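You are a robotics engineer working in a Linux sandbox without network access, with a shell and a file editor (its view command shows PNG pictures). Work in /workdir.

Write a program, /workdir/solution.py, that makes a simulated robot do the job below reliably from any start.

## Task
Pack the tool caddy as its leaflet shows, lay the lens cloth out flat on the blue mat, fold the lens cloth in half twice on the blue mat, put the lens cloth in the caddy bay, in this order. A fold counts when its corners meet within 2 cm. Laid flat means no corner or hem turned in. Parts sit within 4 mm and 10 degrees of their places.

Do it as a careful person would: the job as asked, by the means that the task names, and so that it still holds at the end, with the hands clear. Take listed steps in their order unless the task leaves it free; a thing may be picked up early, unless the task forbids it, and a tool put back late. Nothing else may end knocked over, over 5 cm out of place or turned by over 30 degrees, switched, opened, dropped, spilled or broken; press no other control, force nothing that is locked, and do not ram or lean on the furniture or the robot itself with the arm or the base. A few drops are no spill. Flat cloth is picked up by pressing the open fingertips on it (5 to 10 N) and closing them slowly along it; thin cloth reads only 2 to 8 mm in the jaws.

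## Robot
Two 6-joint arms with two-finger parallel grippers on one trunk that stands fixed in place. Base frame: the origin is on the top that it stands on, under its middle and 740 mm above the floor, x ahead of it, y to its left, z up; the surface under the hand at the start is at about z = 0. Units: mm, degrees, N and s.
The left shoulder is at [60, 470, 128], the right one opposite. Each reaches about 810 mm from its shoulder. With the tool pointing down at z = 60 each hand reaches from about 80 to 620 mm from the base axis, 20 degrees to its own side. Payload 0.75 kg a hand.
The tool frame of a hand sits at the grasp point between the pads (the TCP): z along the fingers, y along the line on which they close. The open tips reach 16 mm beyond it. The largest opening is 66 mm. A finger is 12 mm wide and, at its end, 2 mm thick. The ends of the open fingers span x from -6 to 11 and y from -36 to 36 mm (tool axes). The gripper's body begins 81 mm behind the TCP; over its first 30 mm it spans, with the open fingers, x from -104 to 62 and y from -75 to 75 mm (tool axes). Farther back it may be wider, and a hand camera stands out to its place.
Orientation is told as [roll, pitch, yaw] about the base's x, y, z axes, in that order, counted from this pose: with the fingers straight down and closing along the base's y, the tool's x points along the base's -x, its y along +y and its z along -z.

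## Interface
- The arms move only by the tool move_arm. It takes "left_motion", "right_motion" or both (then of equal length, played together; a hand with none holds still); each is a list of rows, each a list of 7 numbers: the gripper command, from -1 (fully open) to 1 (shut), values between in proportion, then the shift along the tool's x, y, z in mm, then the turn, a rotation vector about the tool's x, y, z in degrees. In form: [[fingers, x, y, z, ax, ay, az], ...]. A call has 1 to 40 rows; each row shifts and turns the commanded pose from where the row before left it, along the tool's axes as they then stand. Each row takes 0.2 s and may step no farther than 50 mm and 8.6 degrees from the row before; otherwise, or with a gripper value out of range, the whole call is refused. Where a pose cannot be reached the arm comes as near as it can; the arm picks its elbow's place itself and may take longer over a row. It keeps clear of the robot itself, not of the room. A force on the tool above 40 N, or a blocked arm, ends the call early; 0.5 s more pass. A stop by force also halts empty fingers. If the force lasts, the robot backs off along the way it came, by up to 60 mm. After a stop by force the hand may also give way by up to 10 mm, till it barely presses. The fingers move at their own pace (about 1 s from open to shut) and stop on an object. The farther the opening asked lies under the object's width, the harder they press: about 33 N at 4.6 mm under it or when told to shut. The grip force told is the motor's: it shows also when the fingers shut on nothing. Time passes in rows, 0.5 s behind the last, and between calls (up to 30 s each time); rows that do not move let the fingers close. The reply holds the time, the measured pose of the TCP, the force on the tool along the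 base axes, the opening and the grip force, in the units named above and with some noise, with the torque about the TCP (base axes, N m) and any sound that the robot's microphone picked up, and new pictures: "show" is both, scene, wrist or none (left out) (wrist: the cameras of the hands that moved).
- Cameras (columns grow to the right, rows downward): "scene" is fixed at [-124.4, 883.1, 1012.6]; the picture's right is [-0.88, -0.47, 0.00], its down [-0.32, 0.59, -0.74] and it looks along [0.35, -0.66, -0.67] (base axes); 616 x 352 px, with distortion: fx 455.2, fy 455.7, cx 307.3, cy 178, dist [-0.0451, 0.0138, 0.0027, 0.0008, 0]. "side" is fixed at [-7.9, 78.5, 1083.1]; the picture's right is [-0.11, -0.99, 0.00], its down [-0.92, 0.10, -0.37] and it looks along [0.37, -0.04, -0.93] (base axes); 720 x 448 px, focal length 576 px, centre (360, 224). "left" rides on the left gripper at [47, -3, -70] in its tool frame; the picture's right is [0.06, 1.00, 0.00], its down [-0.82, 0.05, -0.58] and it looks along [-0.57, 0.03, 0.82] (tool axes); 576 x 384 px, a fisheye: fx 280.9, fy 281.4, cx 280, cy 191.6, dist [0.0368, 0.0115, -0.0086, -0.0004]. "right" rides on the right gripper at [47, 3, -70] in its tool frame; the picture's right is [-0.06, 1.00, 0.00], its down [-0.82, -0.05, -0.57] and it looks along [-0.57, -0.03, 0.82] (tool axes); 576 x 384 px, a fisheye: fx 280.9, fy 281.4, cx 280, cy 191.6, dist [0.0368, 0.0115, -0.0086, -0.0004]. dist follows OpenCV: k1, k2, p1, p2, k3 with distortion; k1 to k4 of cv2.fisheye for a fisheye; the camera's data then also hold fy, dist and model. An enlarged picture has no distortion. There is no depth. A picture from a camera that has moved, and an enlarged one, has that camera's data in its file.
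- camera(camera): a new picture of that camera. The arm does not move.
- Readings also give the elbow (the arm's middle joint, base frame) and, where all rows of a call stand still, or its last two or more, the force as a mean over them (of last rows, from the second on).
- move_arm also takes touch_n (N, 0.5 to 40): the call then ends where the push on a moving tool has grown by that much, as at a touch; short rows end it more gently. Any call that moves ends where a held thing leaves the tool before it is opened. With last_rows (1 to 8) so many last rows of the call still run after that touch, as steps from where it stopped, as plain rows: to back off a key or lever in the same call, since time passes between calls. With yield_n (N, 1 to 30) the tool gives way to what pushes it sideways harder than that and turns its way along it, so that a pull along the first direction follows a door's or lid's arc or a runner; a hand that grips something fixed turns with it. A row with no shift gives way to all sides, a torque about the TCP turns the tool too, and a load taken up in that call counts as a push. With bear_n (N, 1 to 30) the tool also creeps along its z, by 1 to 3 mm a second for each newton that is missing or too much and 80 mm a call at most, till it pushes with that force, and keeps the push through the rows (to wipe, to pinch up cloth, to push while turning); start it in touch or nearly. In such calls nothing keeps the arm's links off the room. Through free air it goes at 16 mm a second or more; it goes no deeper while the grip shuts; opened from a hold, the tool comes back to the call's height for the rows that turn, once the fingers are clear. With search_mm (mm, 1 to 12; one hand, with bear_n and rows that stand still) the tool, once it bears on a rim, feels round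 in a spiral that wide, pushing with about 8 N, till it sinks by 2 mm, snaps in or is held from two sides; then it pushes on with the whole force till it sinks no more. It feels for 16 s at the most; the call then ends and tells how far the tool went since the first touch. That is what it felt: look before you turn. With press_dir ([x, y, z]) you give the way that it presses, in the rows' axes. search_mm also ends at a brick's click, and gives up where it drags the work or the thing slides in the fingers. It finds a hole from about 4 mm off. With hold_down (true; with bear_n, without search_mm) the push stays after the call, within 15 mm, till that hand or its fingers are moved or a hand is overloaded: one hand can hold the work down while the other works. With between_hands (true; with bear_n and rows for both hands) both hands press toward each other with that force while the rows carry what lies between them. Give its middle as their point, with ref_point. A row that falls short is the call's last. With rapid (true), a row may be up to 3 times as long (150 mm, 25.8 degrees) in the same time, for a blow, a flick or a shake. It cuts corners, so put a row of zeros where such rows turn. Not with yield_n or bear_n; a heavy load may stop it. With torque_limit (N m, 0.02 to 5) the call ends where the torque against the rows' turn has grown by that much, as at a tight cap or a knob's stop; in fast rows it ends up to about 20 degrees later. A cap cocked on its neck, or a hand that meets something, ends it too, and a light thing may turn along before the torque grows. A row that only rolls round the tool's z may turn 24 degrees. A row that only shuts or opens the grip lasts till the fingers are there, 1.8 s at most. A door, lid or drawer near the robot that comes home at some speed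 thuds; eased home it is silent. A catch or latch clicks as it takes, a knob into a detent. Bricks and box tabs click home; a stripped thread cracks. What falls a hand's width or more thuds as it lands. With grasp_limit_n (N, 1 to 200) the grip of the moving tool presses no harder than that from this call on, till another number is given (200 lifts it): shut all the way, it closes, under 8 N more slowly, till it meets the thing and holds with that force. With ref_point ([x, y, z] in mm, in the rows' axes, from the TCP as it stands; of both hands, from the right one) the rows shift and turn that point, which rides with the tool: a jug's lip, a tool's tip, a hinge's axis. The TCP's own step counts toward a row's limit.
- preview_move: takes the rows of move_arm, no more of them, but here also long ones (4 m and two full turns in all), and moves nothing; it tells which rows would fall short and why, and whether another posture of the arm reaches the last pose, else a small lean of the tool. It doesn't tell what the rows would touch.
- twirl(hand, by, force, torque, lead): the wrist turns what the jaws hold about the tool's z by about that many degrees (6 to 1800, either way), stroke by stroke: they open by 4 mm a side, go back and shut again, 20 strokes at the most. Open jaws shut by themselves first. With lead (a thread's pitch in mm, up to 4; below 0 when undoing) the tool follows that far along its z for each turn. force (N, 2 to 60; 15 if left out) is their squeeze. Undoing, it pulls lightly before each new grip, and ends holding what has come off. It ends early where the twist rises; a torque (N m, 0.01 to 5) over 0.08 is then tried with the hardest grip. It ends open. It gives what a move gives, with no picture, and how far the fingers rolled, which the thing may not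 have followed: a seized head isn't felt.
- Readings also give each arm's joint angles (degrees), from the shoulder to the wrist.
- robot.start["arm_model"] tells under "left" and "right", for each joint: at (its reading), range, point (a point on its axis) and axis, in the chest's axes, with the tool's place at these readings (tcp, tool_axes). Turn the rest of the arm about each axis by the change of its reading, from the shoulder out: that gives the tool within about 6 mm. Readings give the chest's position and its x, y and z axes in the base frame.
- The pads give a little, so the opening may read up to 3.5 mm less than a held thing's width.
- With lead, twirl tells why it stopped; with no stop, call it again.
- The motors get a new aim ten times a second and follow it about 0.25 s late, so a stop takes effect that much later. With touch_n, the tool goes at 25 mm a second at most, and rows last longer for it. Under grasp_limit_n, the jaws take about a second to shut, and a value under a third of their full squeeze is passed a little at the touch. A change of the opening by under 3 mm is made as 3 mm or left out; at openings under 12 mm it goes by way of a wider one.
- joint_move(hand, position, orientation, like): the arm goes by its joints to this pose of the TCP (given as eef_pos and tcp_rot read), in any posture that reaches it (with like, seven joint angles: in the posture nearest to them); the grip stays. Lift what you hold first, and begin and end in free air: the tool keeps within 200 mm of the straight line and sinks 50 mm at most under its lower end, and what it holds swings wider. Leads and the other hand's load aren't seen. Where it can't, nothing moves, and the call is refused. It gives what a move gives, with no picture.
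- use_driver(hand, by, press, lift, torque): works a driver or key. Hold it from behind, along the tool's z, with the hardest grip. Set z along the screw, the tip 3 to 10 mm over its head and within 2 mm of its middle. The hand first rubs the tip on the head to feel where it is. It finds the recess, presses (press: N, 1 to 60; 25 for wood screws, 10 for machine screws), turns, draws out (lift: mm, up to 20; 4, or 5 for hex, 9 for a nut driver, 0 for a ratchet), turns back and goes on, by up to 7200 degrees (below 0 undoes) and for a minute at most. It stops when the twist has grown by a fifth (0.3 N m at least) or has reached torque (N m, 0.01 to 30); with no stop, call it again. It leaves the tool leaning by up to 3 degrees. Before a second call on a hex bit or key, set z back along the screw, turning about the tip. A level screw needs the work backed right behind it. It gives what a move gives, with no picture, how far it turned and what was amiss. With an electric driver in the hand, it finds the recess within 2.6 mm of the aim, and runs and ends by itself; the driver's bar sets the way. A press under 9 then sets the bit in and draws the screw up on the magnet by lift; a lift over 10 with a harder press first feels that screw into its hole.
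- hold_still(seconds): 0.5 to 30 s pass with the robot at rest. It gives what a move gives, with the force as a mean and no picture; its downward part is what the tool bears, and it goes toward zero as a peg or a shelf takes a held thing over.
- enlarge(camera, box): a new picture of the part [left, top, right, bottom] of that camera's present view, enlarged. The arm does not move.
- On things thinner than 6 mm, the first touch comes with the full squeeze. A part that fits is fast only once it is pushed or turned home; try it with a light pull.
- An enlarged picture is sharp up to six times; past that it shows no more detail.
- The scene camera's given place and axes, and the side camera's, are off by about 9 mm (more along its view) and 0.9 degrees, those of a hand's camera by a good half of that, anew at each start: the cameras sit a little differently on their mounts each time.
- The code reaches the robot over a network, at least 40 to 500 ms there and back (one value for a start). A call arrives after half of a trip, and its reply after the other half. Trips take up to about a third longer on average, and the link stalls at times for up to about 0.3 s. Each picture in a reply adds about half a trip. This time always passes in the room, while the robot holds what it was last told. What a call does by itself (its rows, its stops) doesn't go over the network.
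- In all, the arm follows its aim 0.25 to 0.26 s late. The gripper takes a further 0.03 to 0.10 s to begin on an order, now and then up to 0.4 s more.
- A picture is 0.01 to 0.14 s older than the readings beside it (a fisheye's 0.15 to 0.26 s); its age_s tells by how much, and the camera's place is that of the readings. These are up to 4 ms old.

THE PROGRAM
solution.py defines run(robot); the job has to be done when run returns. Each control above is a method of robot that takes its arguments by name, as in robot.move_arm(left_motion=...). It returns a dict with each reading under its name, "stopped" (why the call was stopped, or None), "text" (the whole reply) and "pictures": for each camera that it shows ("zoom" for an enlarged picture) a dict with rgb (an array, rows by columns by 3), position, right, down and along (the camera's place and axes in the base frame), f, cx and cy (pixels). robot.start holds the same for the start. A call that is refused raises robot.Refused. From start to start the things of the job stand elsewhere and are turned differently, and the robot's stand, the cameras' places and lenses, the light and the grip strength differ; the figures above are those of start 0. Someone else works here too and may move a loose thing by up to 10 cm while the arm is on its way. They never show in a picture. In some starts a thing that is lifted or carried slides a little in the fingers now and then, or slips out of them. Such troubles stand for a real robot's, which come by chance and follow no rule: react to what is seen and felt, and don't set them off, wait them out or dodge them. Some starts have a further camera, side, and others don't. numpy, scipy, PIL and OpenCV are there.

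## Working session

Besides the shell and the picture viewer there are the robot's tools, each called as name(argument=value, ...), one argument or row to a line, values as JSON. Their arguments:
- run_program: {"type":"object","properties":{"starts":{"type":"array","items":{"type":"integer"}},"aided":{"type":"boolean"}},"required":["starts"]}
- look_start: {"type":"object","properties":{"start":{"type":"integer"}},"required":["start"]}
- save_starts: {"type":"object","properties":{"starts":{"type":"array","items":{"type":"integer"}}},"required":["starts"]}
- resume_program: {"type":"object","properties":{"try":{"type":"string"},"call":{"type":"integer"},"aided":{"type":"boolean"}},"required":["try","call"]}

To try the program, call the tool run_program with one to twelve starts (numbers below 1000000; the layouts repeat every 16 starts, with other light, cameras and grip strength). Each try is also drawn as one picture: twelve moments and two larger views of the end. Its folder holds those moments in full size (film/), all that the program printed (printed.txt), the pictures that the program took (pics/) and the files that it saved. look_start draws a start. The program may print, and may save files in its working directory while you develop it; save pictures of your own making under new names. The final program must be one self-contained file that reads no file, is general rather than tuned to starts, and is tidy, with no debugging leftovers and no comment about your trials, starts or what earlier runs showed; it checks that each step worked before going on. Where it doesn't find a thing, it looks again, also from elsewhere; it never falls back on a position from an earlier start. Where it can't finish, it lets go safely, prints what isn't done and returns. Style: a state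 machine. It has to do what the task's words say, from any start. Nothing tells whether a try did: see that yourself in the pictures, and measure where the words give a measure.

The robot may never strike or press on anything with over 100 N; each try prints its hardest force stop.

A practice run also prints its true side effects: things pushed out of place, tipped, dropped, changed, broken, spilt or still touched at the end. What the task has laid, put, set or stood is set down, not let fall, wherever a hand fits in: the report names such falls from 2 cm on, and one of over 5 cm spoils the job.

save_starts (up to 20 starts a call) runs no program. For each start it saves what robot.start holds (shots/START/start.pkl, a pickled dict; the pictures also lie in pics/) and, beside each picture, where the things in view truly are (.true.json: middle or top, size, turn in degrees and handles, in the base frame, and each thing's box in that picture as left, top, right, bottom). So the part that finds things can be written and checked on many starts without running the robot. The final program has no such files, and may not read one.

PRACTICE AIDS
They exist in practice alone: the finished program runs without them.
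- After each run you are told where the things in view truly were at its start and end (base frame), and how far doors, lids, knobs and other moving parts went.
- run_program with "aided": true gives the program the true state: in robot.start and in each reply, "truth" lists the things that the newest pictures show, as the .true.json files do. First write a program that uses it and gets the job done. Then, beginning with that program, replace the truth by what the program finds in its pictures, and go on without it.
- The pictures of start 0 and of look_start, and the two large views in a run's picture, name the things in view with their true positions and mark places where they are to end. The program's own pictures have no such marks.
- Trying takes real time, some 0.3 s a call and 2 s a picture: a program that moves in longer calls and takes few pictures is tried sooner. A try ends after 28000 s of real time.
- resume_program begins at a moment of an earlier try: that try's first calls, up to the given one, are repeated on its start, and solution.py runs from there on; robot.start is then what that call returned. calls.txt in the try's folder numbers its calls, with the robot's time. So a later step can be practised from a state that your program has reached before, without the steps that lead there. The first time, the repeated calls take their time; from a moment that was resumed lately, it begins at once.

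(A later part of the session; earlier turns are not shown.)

```bash
cd /workdir && wc -l src/*.py && ls runs | tail -20
```

```text
   206 src/a_geometry.py
   216 src/b_vision.py
   449 src/c_robot.py
   231 src/d_fixtures.py
   178 src/e_parts.py
   103 src/f_workplace.py
   450 src/g_packing.py
   121 src/h_outline.py
   225 src/i_hands.py
   344 src/j_cloth.py
  2523 total
018_start7
018_start9
019_start3
020_start3
021_start3
022_start3
023_start0
023_start1
023_start10
023_start11
023_start12
023_start14
023_start2
023_start3
023_start4
023_start5
023_start6
023_start7
024_start0
025_start1
```

```bash
cd /workdir && cat src/j_cloth.py
```

```text
# ---------------------------------------------------------------- the cloth

def joined(*parts):
    """Tracks made of the given pieces, one after the other."""
    return {arm: [station for part in parts for station in part[arm]] for arm in parts[0]}


def last(tracks):
    return {arm: track[-1] for arm, track in tracks.items()}


def corner_pinch(outline, point, way, side, floor, stub=5):
    """The pinch nearest to a corner at which both fingertips come down on the cloth."""
    offsets = grid(np.arange(stub, 60, 2), np.arange(11, 60, 2))
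    outer = apply(upright(*point[:2], way, floor), level(offsets * (1, side), 0))
    amiss = np.maximum(3.5 - outline.depth(outer), 0) + np.maximum(7 - outline.depth(outer + 32 * along(way)), 0)
    best = (offsets.sum(1) + 20 * amiss).argmin()
    return Pinch(outer[best] + 32 * along(way), way, 32.0, offsets[best, 0] + 32)


class Cloth:
    """The states that lay the cloth out on the mat, fold it twice, and put it in the bay."""

    NEAR_HEM, RIGHT_HEM, FOLDED_HEM = -142.0, -135.0, -25.0     # places on the mat
    HANGING = np.array([145.0, 250.0])      # x and z of the hands while the cloth hangs clear of the caddy
    FETCHED_HEM = -55.0     # heading of the left hem when the cloth lies between the caddy and the arm's foot
    OVERSHOOT = 6.0

    def __init__(self, place, packing):
        self.place, self.packing = place, packing
        self.left, self.right = place.left, place.right
        self.hands = self.outline = self.pinches = None
        self.tries = Counter()

    def attempt(self, what, most, complaint):
        self.tries[what] += 1
        if self.tries[what] > most:
            raise Failed(complaint)

    def on_mat(self, x, y, z=MAT_TOP):
        return apply(self.place.mat, (x, y, z))

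    @property
    def ahead(self):
        """Heading of the mat's sides that run away from the robot."""
        return yaw_of(self.place.mat)

    # ------------------------------------------------------------ looking

    def trace(self, pictures, middle, reach, height, cell=1.25):
        solids = [self.packing.fixed[-1]] + self.packing.bodies() if height < BAY_FLOOR else self.packing.bodies()
        return Outline(pictures, middle, reach, height, solids, cell)

    def overview(self, middle, height, size=CLOTH, enough=0.98):
        """Looks at the cloth from above with the nearer hand, until all of its outline has been seen."""
        place = self.place
        on_mat = middle[1] > place.caddy[1, 3] + CADDY_HALF[1]
        arm, other = (self.left, self.right) if on_mat else (self.right, self.left)
        if abs(other.tip[1] - middle[1]) < 300:
            place.travel(other, hand_pose((260, middle[1] + np.sign(other.shoulder[1]) * 340, 190), 0))
        arm.set_opening(WIDEST)
        pictures = []
        for distance, ahead in ((170 + size, -28), (130 + size, -18), (80 + size, -8), (50 + size, 6)):
            poses = [gaze(middle, distance, self.ahead + yaw, ahead, slant=30) for yaw in (0, 90, -90, 180)]
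            for pose in sorted(poses, key=lambda pose: abs(arm.twist(pose) - arm.joints[5])):
                if not arm.reaches(pose) or hand_gap(pose, WIDEST, place.furniture) < 20:
                    continue
                picture = place.view(arm, pose)
                if on_mat:
                    yellow = blurred(picture.colours["yellow"], 3)
                    place.locator.mat(picture, lambda points: sample(yellow, picture.project(points)) > 0.05)
                pictures.append(picture)
                self.outline = self.trace(pictures, middle, size / 2 + 110, height)
                if self.outline.area > 4000 and (self.outline.in_view > enough or len(pictures) > 3):
                    return self.outline
        raise Failed("the cloth is not where it was put")

    # ------------------------------------------------------------ taking hold

    def take(self):
        """Makes the pinches, each a little deeper if it misses. Tells whether all hands hold the cloth."""
        hands = self.hands
        for number in range(3):
            empty = {arm: pinch for arm, pinch in self.pinches.items() if arm not in hands.holding}
            if not empty:
                break
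            pictures = hands.reach({arm: pinch.station(lift=HOVER) for arm, pinch in empty.items()})
            for arm, pinch in empty.items():
                close = self.trace([pictures[arm]], pinch.anchor, 90, self.outline.height)
                shift = close.shift_from(self.outline, pinch.station().point)
                if shift is not None and not number:
                    pinch.anchor = pinch.anchor + shift
                empty[arm] = self.pinches[arm] = pinch.deeper(6 * (number > 0))
            hands.pinch(empty)
        return len(hands.holding) == len(self.pinches)

    def put_back(self):
        """Lets the cloth go where it was taken."""
        self.hands.lead({arm: [pinch.station(1.0, 6), pinch.station(0.0, 6), pinch.station(0.0, HOVER)]
                         for arm, pinch in self.pinches.items()}, 12)
        self.hands.withdraw()

    @property
    def hems(self):
        return {arm: pinch.depth for arm, pinch in self.pinches.items()}

    @property
    def pinching(self):
        return {arm: pinch.stations for arm, pinch in self.pinches.items()}

    # ------------------------------------------------------------ laying out

    def find(self):
        """Looks over the table for the cloth."""
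        place = self.place
        beside_mat = block((-200, 200), (MAT_HALF + 15, 500), (0, 12), 500).placed(place.mat)
        self.hands = Hands(place, self.packing.fixed + [beside_mat], self.packing.bodies())
        self.right.set_opening(WIDEST)
        pictures = []
        for (x, y), yaw, ahead in self.packing.SURVEY[2:]:
            pictures.append(place.view(self.right, gaze((x, y, 0), 330, yaw, ahead)))
            outline = self.trace(pictures, (350, place.right_edge + 350), 420, LAYER, cell=4.0)
            if outline.area > 12000 and outline.in_view > 0.6:
                self.overview(outline.middle, LAYER, enough=0.9)
                return self.fetch
        raise Failed("the cloth was not found")

    def fetch(self):
        """Slides the cloth by its left hem round the arm's foot, until the left hand reaches that hem's near corner."""
        self.attempt("fetch", 4, "the cloth could not be brought within reach of both hands")
        place, hands, arm = self.place, self.hands, self.right
        foot = arm.shoulder * (1, 1, 0)
        corner = self.outline.corner(-25, -1)
        spots = (np.array([length, -22, 0]) for length in range(45, 200, 5))
        spot = next(spot for spot in spots if np.linalg.norm(apply(corner.pose, spot) - foot) > 190 + 10 * self.tries["fetch"])
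        gate = apply(place.caddy, (-CADDY_HALF[0], -CADDY_HALF[1], 0))
        y = self.left.shoulder[1] - 653
        goal = upright(gate[0] - max(50, (y - gate[1] + 12) / np.tan(np.radians(-self.FETCHED_HEM))), y, self.FETCHED_HEM, LAYER)
        start, entry = apply(corner.pose, spot), apply(goal, spot + (95, -12, 0))
        between = (start + entry) / 2 - foot
        route = [(start, yaw_of(corner.pose)), (apply(goal, spot), self.FETCHED_HEM)]
        if start[1] < entry[1]:
            route[1:1] = [(foot + between * max(1, 195 / np.linalg.norm(between)), (route[0][1] + self.FETCHED_HEM) / 2),
                          (entry, self.FETCHED_HEM)]
        track = [Station(at_height(point, LAYER), way, opening=44, firm=True) for point, way in route]
        if hands.plan({arm: track}) is None:
            raise Failed("the cloth's hem is out of reach")
        hands.slide(arm, track)
        self.overview(apply(goal, (130, -30, 0)), LAYER, enough=0.6)
        return self.lift

    def laying(self, gap):
        """Tracks that hang the cloth in front of the mat, tracks that lay it on the mat, and the pinches' places there."""
        hang, lay, ends = {}, {}, {}
        for arm, pinch in self.pinches.items():
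            across = self.RIGHT_HEM + CLOTH / 2 + np.sign(arm.shoulder[1]) * gap / 2
            end = self.on_mat(self.NEAR_HEM + CLOTH - pinch.depth - 9, across, MAT_TOP + LAYER / 2)
            ends[arm] = replace(pinch, anchor=end, way=self.ahead + 180)
            x, z = self.HANGING
            steps_on = ((x, z), (x + 50, z - 45), (x + 140, 140), (end[0] - 60, 70), (end[0] - 15, 34), (end[0] + 9, 20))
            track = [Station(np.array([x, end[1], z]), self.ahead + 180) for x, z in steps_on]
            hang[arm], lay[arm] = track[:1], track[1:]
        return hang, lay, ends

    def lift(self):
        """Takes the left hem by its corners and lets the cloth hang."""
        self.attempt("lift", 5, "the cloth could not be laid out flat")
        hands, outline = self.hands, self.outline
        corners = {self.left: outline.corner(self.FETCHED_HEM - 85, 1), self.right: outline.corner(self.FETCHED_HEM - 70, -1)}
        facing = {self.left: 1, self.right: -1}
        for skews in sorted(itertools.product((0, -20, 20), repeat=2), key=np.linalg.norm):
            self.pinches = {arm: corner_pinch(outline, corner.point, yaw_of(corner.pose) + skew, corner.side, LAYER / 2, 9)
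                            for (arm, corner), skew in zip(corners.items(), skews)}
            gap = min(np.linalg.norm(np.subtract(*(pinch.anchor for pinch in self.pinches.values()))), CLOTH - 22) - 4
            rising = {arm: [Station(at_height(pinch.anchor + (5, 15, 0), 70), pinch.way),
                            Station(np.array([self.HANGING[0] + 20, self.left.shoulder[1] - 660, self.HANGING[1]])
                                    + np.sign(arm.shoulder[1]) * gap / 2 * along(100), 190, most_lean=24)]
                      for arm, pinch in self.pinches.items()}
            if hands.plan(joined(self.pinching, rising), sides=facing) is not None:
                break
        else:
            return self.fetch
        if not self.take():
            self.put_back()
            self.overview(outline.middle, outline.height, enough=0.6)
            return self.lift
        hands.lead(rising, 26, look=True)
        hang, lay, ends = self.laying(gap)
        if hands.plan(joined(hang, lay, {arm: [end.station(1.0), end.drawn(9).station(-0.4)] for arm, end in ends.items()}),
                      sides=facing) is None:
            raise Failed("the mat is out of reach")
        hands.lead(hang, 26)
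        return self.lay

    def lay(self):
        """Draws the held hem straight, and lays the cloth out on the mat."""
        hands = self.hands
        wanted = gap = np.linalg.norm(self.left.tip - self.right.tip)
        while wanted < CLOTH - 14 and wanted - gap < 4:
            wanted += 8
            hands.lead(self.laying(wanted)[0], sunk={arm: 0 for arm in self.pinches})
            gap = np.linalg.norm(self.left.tip - self.right.tip)
        hang, lay, ends = self.laying(min(gap - 3, CLOTH - 20))
        hands.lead(joined(hang, lay), 22, look=True)
        hands.spread(ends)
        hands.withdraw()
        return self.inspect

    def inspect(self):
        """Checks that the cloth lies flat: it covers its whole square, right into the corners."""
        outline = self.overview(self.on_mat(self.NEAR_HEM + CLOTH / 2, self.RIGHT_HEM + CLOTH / 2), MAT_TOP + LAYER / 2)
        square, _ = outline.rectangle((CLOTH / 2, CLOTH / 2))
        rim, _ = rectangle((CLOTH / 2, CLOTH / 2), 4.0)
        self.lacking = -outline.depth(apply(square, level(rim, 0))).min()
        return self.fold_once if self.lacking < 12 and outline.area > 0.95 * CLOTH ** 2 else self.lift

    # ------------------------------------------------------------ folding

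    def first_fold(self, pinches, free):
        """Tracks that lay the pinched corners onto the free ones, and the stroke that ends them."""
        tracks = {}
        for arm, pinch in pinches.items():
            end = free[arm].inward(pinch.depth - 2, 11)
            way = yaw_of(free[arm].pose) + 180
            tracks[arm] = [Station(at_height(end - back * along(way), z), way)
                           for back, z in ((88, 85), (55, 62), (18, 27), (0, 11))]
        return tracks, self.hands.turn_out(last(tracks), MAT_TOP + 2 * LAYER + 1.5,
                                           {arm: pinch.depth for arm, pinch in pinches.items()})

    def fold_once(self):
        """Takes the right hem by its corners, draws the cloth toward the caddy, and folds it over to the left."""
        self.attempt("fold once", 4, "the cloth could not be folded")
        hands, outline = self.hands, self.outline
        way = yaw_of(outline.rectangle((CLOTH / 2, CLOTH / 2))[0]) + 90
        choices = []
        for arms in itertools.permutations((self.left, self.right)):
            pinches, free, pull = {}, {}, {}
            for arm, side in zip(arms, (-1, 1)):
                pinch = pinches[arm] = corner_pinch(outline, outline.corner(way, side).point, way, side, MAT_TOP)
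                corner = outline.corner(way + 180, -side)
                drag = along(way) * ((self.on_mat(0, self.FOLDED_HEM) - corner.point) @ along(self.ahead + 90))
                free[arm] = replace(corner, pose=upright(*(corner.point + drag)[:2], way + 180, MAT_TOP))
                places = (pinch.anchor + 8 * along(way), 50), (pinch.anchor - 10 * along(way), 85), \
                    (pinch.anchor + drag + 40 * along(way), 90)
                pull[arm] = [Station(at_height(point, z), way) for point, z in places]
            tracks = joined({arm: pinch.stations for arm, pinch in pinches.items()}, pull, *self.first_fold(pinches, free))
            choices.append((tracks, pinches, free, pull))
        number = hands.plan(*(choice[0] for choice in choices))
        if number is None:
            return self.lift
        _, self.pinches, free, pull = choices[number]
        if not self.take():
            self.put_back()
            return self.inspect
        hands.lead(pull, look=True)
        for arm, corner in free.items():
            seen = self.trace([self.place.look(arm)], corner.point, 100, outline.height).corner(way + 180, corner.side, corner.point)
            free[arm] = seen or corner
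        hem = heading(np.subtract(*(corner.point for corner in free.values())))
        for corner in free.values():
            corner.pose = upright(*corner.point[:2], way + 180 + wrap(hem + 90 - way, 180), MAT_TOP)
        self.free = free
        fold, stroke = self.first_fold(self.pinches, free)
        hands.lead(fold, look=True)
        hands.lead(stroke, 11, look=True)
        hands.withdraw()
        return self.check_first_fold

    def check_first_fold(self):
        outline = self.overview(self.on_mat(self.NEAR_HEM + CLOTH / 2, self.FOLDED_HEM - CLOTH / 4), MAT_TOP + LAYER)
        self.shape = outline.rectangle((CLOTH / 2, CLOTH / 4), give=10)
        return self.fold_twice

    def fold_twice(self):
        """Takes both layers at the far end and folds them over to the near end."""
        self.attempt("fold twice", 4, "the cloth could not be folded a second time")
        hands, outline = self.hands, self.outline
        strip, half = self.shape
        ahead, way = strip[:3, 0], yaw_of(strip) + 180
        skew = max(0.0, 2 * half[0] - CLOTH)
        self.pinches, arcs = {}, {}
        for arm, side in ((self.left, 1), (self.right, -1)):
            across = side * strip[:3, 1]
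            inner = [outline.edge(apply(strip, (x, 0, 0)), across) - 12 * across for x in (half[0] - 25, 25 - half[0])]
            far, near = outline.edge(inner[0], ahead), outline.edge(inner[1], -ahead)
            depth = 30 + skew * (side > 0)
            pinch = self.pinches[arm] = Pinch(at_height(far - depth * ahead, MAT_TOP), way, depth + 12, depth, 3.0)
            end = near + (depth - 3 - self.OVERSHOOT) * ahead
            length = np.linalg.norm(end - pinch.anchor)
            arcs[arm] = [Station(at_height(pinch.anchor + share * (end - pinch.anchor), rise * length + z), way, 10)
                         for share, rise, z in ((0.12, 0.16, 10), (0.35, 0.36, 8), (0.5, 0.42, 8), (0.65, 0.34, 8),
                                                (0.88, 0.12, 15), (1.0, 0.0, 15))]
        stroke = hands.turn_out(last(arcs), MAT_TOP + 4 * LAYER + 1.5, self.hems)
        if hands.plan(joined(self.pinching, arcs, stroke)) is None:
            raise Failed("the folded cloth's far end is out of reach")
        if not self.take():
            self.put_back()
            return self.check_first_fold
        hands.lead({arm: arc[:3] for arm, arc in arcs.items()}, 16, look=True)
        hands.lead({arm: arc[3:] for arm, arc in arcs.items()}, 16, look=True)
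        hands.lead(stroke, 11, look=True)
        hands.withdraw()
        return self.check_second_fold

    def check_second_fold(self):
        middle = self.on_mat(self.NEAR_HEM + CLOTH / 4, self.FOLDED_HEM - CLOTH / 4)
        self.shape = self.overview(middle, MAT_TOP + 2 * LAYER, CLOTH / 2).rectangle((CLOTH / 4, CLOTH / 4), give=10)
        return self.stow

    # ------------------------------------------------------------ putting away

    def stow(self):
        """Takes the packet by its last fold, which holds all layers, and draws it over the caddy's wall into the bay."""
        self.attempt("stow", 4, "the cloth could not be put in the bay")
        place, hands, arm = self.place, self.hands, self.right
        packet, _ = self.shape
        way = yaw_of(packet) + 180
        spine = self.outline.edge(packet[:3, 3], packet[:3, 0])
        pinch = Pinch(at_height(spine + 16 * along(way), MAT_TOP), way, 28.0, 16.0, 5.5)
        self.pinches = {arm: pinch}
        wall = apply(place.caddy, (BAY_MIDDLE[0], CADDY_HALF[1], 0))
        end = apply(place.caddy, (BAY_MIDDLE[0], -52, 0))
        route = ((pinch.anchor + (45, -3, 0), 5, 22), (pinch.anchor + (90, -20, 0), 25, 28), (wall + (-15, 35, 0), 55, 45),
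                 (wall + (5, -10, 0), 80, 52), (wall + (5, -60, 0), 95, 48), (end + (0, 35, 0), 100, 34), (end, 100, 18))
        drag = {arm: [Station(at_height(point, z), way - turned, 18, most_lean=max(0, 45 - turned / 2))
                      for point, turned, z in route]}
        letting_go = {arm: [replace(drag[arm][-1], opening=26), replace(drag[arm][-1], point=at_height(end, 70), opening=26)]}
        if hands.plan(joined(self.pinching, {arm: drag[arm][:-2]})) is None:
            raise Failed("the folded cloth is out of reach")
        place.park(self.left)
        if not self.take():
            self.put_back()
            return self.check_second_fold
        hands.lead(drag, 15, look=True)
        hands.lead(letting_go, 15)
        hands.withdraw()
        return self.check_bay

    def check_bay(self):
        self.overview(apply(self.place.caddy, (*BAY_MIDDLE, 0)), BAY_FLOOR + 2 * LAYER, CLOTH / 2)
        self.place.park(self.right)
        return None
```

```bash
cd /workdir && cat src/i_hands.py src/h_outline.py
```

```text
# ---------------------------------------------------------------- handling the cloth

def along(angle):
    """Level unit vector of a heading."""
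    return about_z(angle)[:, 0]


def at_height(point, height):
    return np.array([point[0], point[1], height], float)


@dataclass
class Station:
    """A place for the middle of the fingertips, and the height of their lowest corner."""

    point: np.ndarray
    way: float                  # heading of the line on which the fingers close
    roll: float = 0.0           # of the fingers toward that heading
    opening: float = 0.0
    firm: bool = False          # the hand may not tilt any further to get there
    most_lean: float = 90.0


@dataclass
class Hold:
    """How a hand holds the cloth: to which side of the closing line its camera looks, and its lean that way."""

    arm: Arm
    side: int
    lean: float

    def pose(self, station):
        yaw = station.way + 90 * self.side
        outward = unit(((station.point - self.arm.shoulder) @ about_z(yaw))[:2])
        lean = np.clip(self.lean, -station.most_lean, station.most_lean)
        for extra in range(0, 1 if station.firm else 41, 2):
            pose = fingers_at(station.point, yaw, lean + 0.6 * extra * outward[0],
                              extra * outward[1] - self.side * station.roll, station.opening)
            if self.arm.at_ease(pose):
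                break
        return pose


@dataclass
class Pinch:
    """The inner finger presses on the cloth and stays; the outer one sweeps the cloth up against it."""

    anchor: np.ndarray          # under the inner finger, at the height of the outer one
    way: float                  # heading from the outer finger to the inner one
    width: float
    depth: float                # of the anchor from the cloth's edge
    stack: float = 0.0          # how much higher the inner finger lies

    def station(self, share=0.0, lift=0.0):
        """The fingers when they have closed by a share of the way."""
        width = self.width * (1 - share)
        slope = self.stack / max(width, 15.0)
        middle = self.anchor - along(self.way) * width / 2 * np.sqrt(1 - slope ** 2)
        return Station(middle + lift * UP, self.way, np.degrees(np.arcsin(slope)), width, firm=True)

    @property
    def stations(self):
        return [self.station(), self.station(1.0), self.station(lift=HOVER)]

    def drawn(self, by):
        return replace(self, anchor=self.anchor - by * along(self.way))

    def deeper(self, by):
        return replace(self, anchor=self.anchor + by * along(self.way), width=self.width + by, depth=self.depth + by)


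HOVER = 45.0


def arm_gap(first, second):
    """Least distance between two arms, each given as (arm, tool pose, opening)."""
    forearms = []
    for arm, pose, _ in (first, second):
        joints = arm.calibration.joints(arm.side, pose)
        way = (about_z(joints[0]) @ about_y(joints[1] + joints[2]))[:, 2]
        forearms.append(pose[:3, 3] - HAND_LENGTH * pose[:3, 2] - np.linspace(0, FOREARM, 11)[:, None] * way)
    solids = [hand_solids(pose, opening) for _, pose, opening in (first, second)]
    return min(clearance(hand_points(*first[1:]), solids[1]), clearance(forearms[0], solids[1]) - 32,
               clearance(forearms[1], solids[0]) - 32,
               np.linalg.norm(forearms[0][:, None] - forearms[1], axis=2).min() - 64)


class Hands:
    """Plans and plays what one hand, or both together, do with the cloth.

    A track is a list of stations; the tracks of both hands are equally long.
    """

    def __init__(self, place, large, small):
        self.place, self.large, self.small = place, large, small
        self.holds = {}

    def _options(self, arm, track, sides):
        """The holds with which an arm reaches all of a track, with their cost and poses."""
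        for side, lean in itertools.product(sides, span(40, 4)):
            hold, poses = Hold(arm, side, lean), []
            for station in track:
                poses.append(hold.pose(station))
                if not arm.at_ease(poses[-1]):
                    break
            else:
                twists = [arm.twist(pose) for pose in poses]
                if np.abs(twists).max() < 163 and np.abs(np.diff(twists)).max() < 100:
                    yield lean ** 2 + max(180 - tilt_of(pose) for pose in poses) ** 2 / 2 + abs(twists[0]), hold, poses

    def _room(self, arm, track, poses):
        return min(min(hand_gap(pose, station.opening, self.large, self.small) + 6, arm.foot_gap(pose, station.opening),
                       apply(pose, HAND_POINTS)[:, 2].min() - 4) for station, pose in zip(track, poses))

    def plan(self, *choices, sides=None):
        """Chooses the easiest holds for any of some sets of tracks, and tells for which; None if there are none."""
        plans = [(sum(option[0] for option in options), number, options) for number, tracks in enumerate(choices)
                 for options in itertools.product(*(self._options(arm, track, (sides[arm],) if sides else (1, -1))
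                                                    for arm, track in tracks.items()))]
        plans.sort(key=lambda plan: plan[0])
        room = {}
        for margin in (18, 12, 7):
            for _, number, options in plans:
                tracks = choices[number]
                for _, hold, poses in options:
                    if id(hold) not in room:
                        room[id(hold)] = self._room(hold.arm, tracks[hold.arm], poses)
                if min(room[id(hold)] for _, hold, _ in options) < margin:
                    continue
                moments = zip(*([(hold.arm, pose, station.opening) for station, pose in zip(tracks[hold.arm], poses)]
                                for _, hold, poses in options))
                if len(options) == 1 or all(arm_gap(*moment) > margin for moment in moments):
                    self.holds = {hold.arm: hold for _, hold, _ in options}
                    return number
        return None

    def lead(self, tracks, pace=18.0, sunk=None, **options):
        """Leads the hands along their tracks, each sunk by some depth if they press."""
        paths = {arm: [arm.pose] for arm in tracks}
        grips = {arm: [arm.grip] for arm in tracks}
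        for stations in zip(*tracks.values()):
            goals = {arm: (raised(self.holds[arm].pose(station), -sunk[arm] if sunk else 0),
                           1 - 2 * station.opening / WIDEST) for arm, station in zip(tracks, stations)}
            count = 1 if sunk else max(max(len(arm.line(paths[arm][-1], pose, pace)), int(abs(grip - grips[arm][-1]) / 0.4))
                                       for arm, (pose, grip) in goals.items())
            for arm, (pose, grip) in goals.items():
                paths[arm] += arm.line(paths[arm][-1], pose, pace, count=count)
                grips[arm] += np.linspace(grips[arm][-1], grip, count + 1)[1:].tolist()
        return self.place.follow({arm: path[1:] for arm, path in paths.items()}, free=not sunk,
                                 grips={arm: values[1:] for arm, values in grips.items()}, **options)

    def reach(self, stations):
        """Brings the hands to stations above the cloth, and gives the picture of each."""
        for arm, station in stations.items():
            pose = self.holds[arm].pose(station)
            arm.set_opening(station.opening)
            if np.linalg.norm(step_between(arm.pose, pose)) > 100:
                back = unit((arm.shoulder - station.point) * (1, 1, 0)) * 50 * (len(stations) > 1)
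                self.place.travel(arm, arm.eased(moved(pose, back + 50 * UP)))
        self.lead({arm: [station] for arm, station in stations.items()}, 25, look=True)
        return {arm: self.place.look(arm) for arm in stations}

    def slide(self, arm, track):
        """Presses the fingertips on the cloth, and draws it along with them."""
        self.reach({arm: replace(track[0], point=track[0].point + HOVER * UP)})
        self.lead({arm: [replace(track[0], point=track[0].point + 2 * UP)]}, 10)
        path = arm.through([self.holds[arm].pose(station) for station in track[1:]], 10)
        self.place.follow({arm: [arm.pose] * 6 + path}, free=False, look=True, bear_n=4, press_dir=(-arm.pose[2, :3]).tolist())
        arm.lose_aim()
        self.place.move(arm, raised(arm.pose, HOVER), pace=10, free=False)

    def press(self, stations, sunk=None):
        """Presses the fingertips on the cloth. Gives how far below it each hand is sent for that."""
        if sunk is None:
            sunk = {arm: 4 / arm.stiffness for arm in stations}
            self.lead({arm: [replace(station, point=station.point + 5 * UP)] for arm, station in stations.items()}, 10)
        for _ in range(5):
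            self.lead({arm: [station] for arm, station in stations.items()}, sunk=sunk)
            amiss = [arm for arm in stations if not 8 < arm.force[2] < 22]
            if not amiss:
                break
            for arm in amiss:
                sunk[arm] += np.clip((12 - arm.force[2]) / arm.stiffness, -4, 4)
        return sunk

    def pinch(self, pinches):
        """Gathers the cloth between the fingers and lifts it a little."""
        sunk = self.press({arm: pinch.station() for arm, pinch in pinches.items()})
        sunk = {arm: depth + 4 / arm.stiffness for arm, depth in sunk.items()}
        shares = np.linspace(0, 1, int(max(pinch.width for pinch in pinches.values()) / 5.3) + 1)
        closed = {arm: pinch.station(1.0) for arm, pinch in pinches.items()}
        if not self.lead({arm: [pinch.station(share) for share in shares] for arm, pinch in pinches.items()}, sunk=sunk):
            self.press(closed, sunk)
        self.lead({arm: [pinch.station(1.0, 16)] for arm, pinch in pinches.items()}, 8, look=True)

    def spread(self, pinches):
        """Sets the gathered cloth down, and draws it out flat again with the outer finger."""
        sunk = self.press({arm: pinch.station(1.0) for arm, pinch in pinches.items()})
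        self.lead({arm: [pinch.station(share) for share in np.linspace(1, -0.4, 10)] for arm, pinch in pinches.items()},
                  sunk=sunk)
        self.lead({arm: [pinch.drawn(by).station(-0.4) for by in (0, 3, 6, 9)] for arm, pinch in pinches.items()}, sunk=sunk)
        self.lead({arm: [pinch.drawn(9).station(-0.4, HOVER)] for arm, pinch in pinches.items()}, 10, look=True)

    @property
    def holding(self):
        """The hands that have cloth between their shut fingers."""
        return [arm for arm in self.holds if arm.grip > 0.9 and 0.9 < arm.opening < 6]

    def turn_out(self, ends, height, hem):
        """Tracks on which the fingers open, and the rear one strokes the turned-back hem out flat."""
        return {arm: [replace(end, point=at_height(end.point + shift * along(end.way), z), opening=WIDEST, roll=6)
                      for shift, z in ((-6, end.point[2]), (-6, height), (hem[arm] + WIDEST / 2 + 5, height),
                                       (hem[arm] + WIDEST / 2, HOVER))]
                for arm, end in ends.items()}

    def withdraw(self):
        """Lifts the hands and takes them apart."""
        paths = {}
        for arm in self.holds:
            up = arm.eased(raised(arm.pose, max(10.0, 120 - arm.pose[2, 3])))
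            back = arm.eased(moved(up, unit((arm.shoulder - up[:3, 3]) * (1, 1, 0)) * 50 + 20 * UP))
            paths[arm] = arm.line(arm.pose, up, 0, count=4) + arm.line(up, back, 0, count=2)
        self.place.follow(paths)


# ---------------------------------------------------------------- seeing the cloth

CLOTH, LAYER = 240.0, 2.0


def fit_rectangle(points, pose, half, give=0.0, doubt=20.0):
    """Pose and half sizes of the rectangle, near a given one, whose sides meet most of the points.

    Its sizes may change by about give, and its turn by about doubt.
    """
    change = np.zeros(5)
    prior = np.diag(1 / np.array([50.0, 50.0, doubt, give + 1e-3, give + 1e-3]) ** 2)
    for scale in (16, 16, 10, 6, 4, 3, 2, 2):
        local = apply(inverse(pose @ upright(*change[:3])), points)[:, :2]
        excess = np.abs(local) - half - change[3:]
        across = np.eye(2)[excess.argmax(1)]
        normals, errors = across * np.sign(local), excess.max(1)
        slopes = np.c_[normals, np.radians(local[:, 0] * normals[:, 1] - local[:, 1] * normals[:, 0]), across]
        weights = 0.1 / (1 + (errors / np.where(errors > 0, 2 * scale, scale)) ** 2) ** 2
        change += np.linalg.solve(prior + slopes.T @ (slopes * weights[:, None]),
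                                  slopes.T @ (weights * errors) - prior @ change)
    return pose @ upright(*change[:3]), half + change[3:]


def best_rectangle(points, half, give, guesses):
    def misfit(fit):
        local = apply(inverse(fit[0]), points)[:, :2]
        return np.minimum(np.abs((np.abs(local) - fit[1]).max(1)), 8).mean()

    return min((fit_rectangle(points, guess, half, give) for guess in guesses), key=misfit)


@dataclass
class Corner:
    pose: np.ndarray        # where the two hems meet, with x along one of them
    side: int               # the other hem runs to the left of that (1) or to the right (-1)
    missing: float          # how far the cloth stays away from that place

    @property
    def point(self):
        return self.pose[:3, 3]

    def inward(self, along, across):
        return apply(self.pose, (along, across * self.side, 0))


class Outline:
    """What the cloth covers round a place, as seen from above in some pictures."""

    def __init__(self, pictures, middle, reach, height, solids=(), cell=1.25):
        self.low, self.cell, self.height = np.asarray(middle[:2]) - reach, cell, height
        ticks = np.arange(0, 2 * reach, cell)
        points = level(self.low + grid(ticks, ticks), height)
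        coarse = level(self.low + cell + grid(ticks[::3], ticks[::3]), height)
        cover = np.full(len(points), np.nan)
        for picture in pictures:
            eye = picture.camera[:3, 3]
            hidden = hidden_by(solids, eye, coarse, 4).reshape(len(ticks[::3]), -1)
            hidden = hidden.repeat(3, 0).repeat(3, 1)[:len(ticks), :len(ticks)].ravel()
            seen = picture.shows(points) & (unit(eye - points)[:, 2] > 0.4) & ~hidden
            cover = np.fmin(cover, np.where(seen, sample(picture.colours["yellow"], picture.project(points)), np.nan))
        cover = cover.reshape(len(ticks), -1)
        unseen = np.isnan(cover)
        nearest = ndimage.distance_transform_edt(unseen, return_distances=False, return_indices=True)
        mask = self._largest(cover[tuple(nearest)] > 0.5, ~unseen)
        self.area = mask.sum() * cell ** 2
        depths = ndimage.distance_transform_edt(mask) - ndimage.distance_transform_edt(~mask)
        self.depths = (depths * cell).astype(np.float32)
        rim = mask & ~ndimage.binary_erosion(mask)
        sure = ndimage.binary_erosion(~unseen, iterations=2)
        self.points = points[(rim & sure).ravel()]
        self.in_view = len(self.points) / max(1, rim.sum())
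        self.middle = points[mask.ravel()].mean(0) if mask.any() else points.mean(0)

    @staticmethod
    def _largest(mask, seen):
        """The patch of which most was seen, with the dark lines between its folds closed."""
        mask = cv2.morphologyEx(mask.astype(np.uint8), cv2.MORPH_CLOSE, np.ones((5, 5), np.uint8))
        labels, count = ndimage.label(mask)
        sizes = np.bincount(labels[seen], minlength=count + 2)[1:]
        return ndimage.binary_fill_holes(labels == sizes.argmax() + 1)

    def depth(self, points):
        """How far inside the outline points lie; below zero outside."""
        return sample(self.depths, ((np.asarray(points)[..., :2] - self.low) / self.cell)[..., ::-1])

    def edge(self, start, way):
        """Where the outline is left on the way out from a point."""
        line = start + np.arange(0, 300, 0.5)[:, None] * way
        return line[(self.depth(line) < 0).argmax()]

    def corner(self, way, side, near=None):
        """The corner from which the cloth spreads along the heading way and to one side of it."""
        points = self.points
        if near is not None:
            points = points[np.linalg.norm(points - near, axis=1) < 60]
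        if len(points) < 20:
            return None
        tip = points[(points @ about_z(way + 45 * side)[:, 0]).argmin()]
        to_middle = upright(CLOTH / 2, side * CLOTH / 2)
        square, _ = best_rectangle(points[np.linalg.norm(points - tip, axis=1) < 50], np.full(2, CLOTH / 2), 0.0,
                                   [upright(*tip[:2], way + turned, self.height) @ to_middle for turned in (0, -25, 25)])
        pose = square @ inverse(to_middle)
        return Corner(pose, side, max(0.0, -float(self.depth(pose[:3, 3]))))

    def rectangle(self, half, give=0.0):
        """Pose and half sizes of the rectangle that fits best."""
        return best_rectangle(self.points, np.array(half), give,
                              [upright(*self.middle[:2], yaw, self.height) for yaw in span(45, 15)])

    def shift_from(self, earlier, near):
        """How far the outline near a point lies from an earlier one; None if the two do not match."""
        points = self.points[np.linalg.norm((self.points - near)[:, :2], axis=1) < 55]
        if len(points) < 25:
            return None
        shifts = level(grid(span(14, 0.7), span(14, 0.7)), 0)
        misfits = np.minimum(np.abs(earlier.depth(points - shifts[:, None]) - earlier.cell), 5).mean(1)
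        best = (misfits + 0.05 * np.linalg.norm(shifts, axis=1)).argmin()
        return shifts[best] if misfits[best] < 3 else None
```

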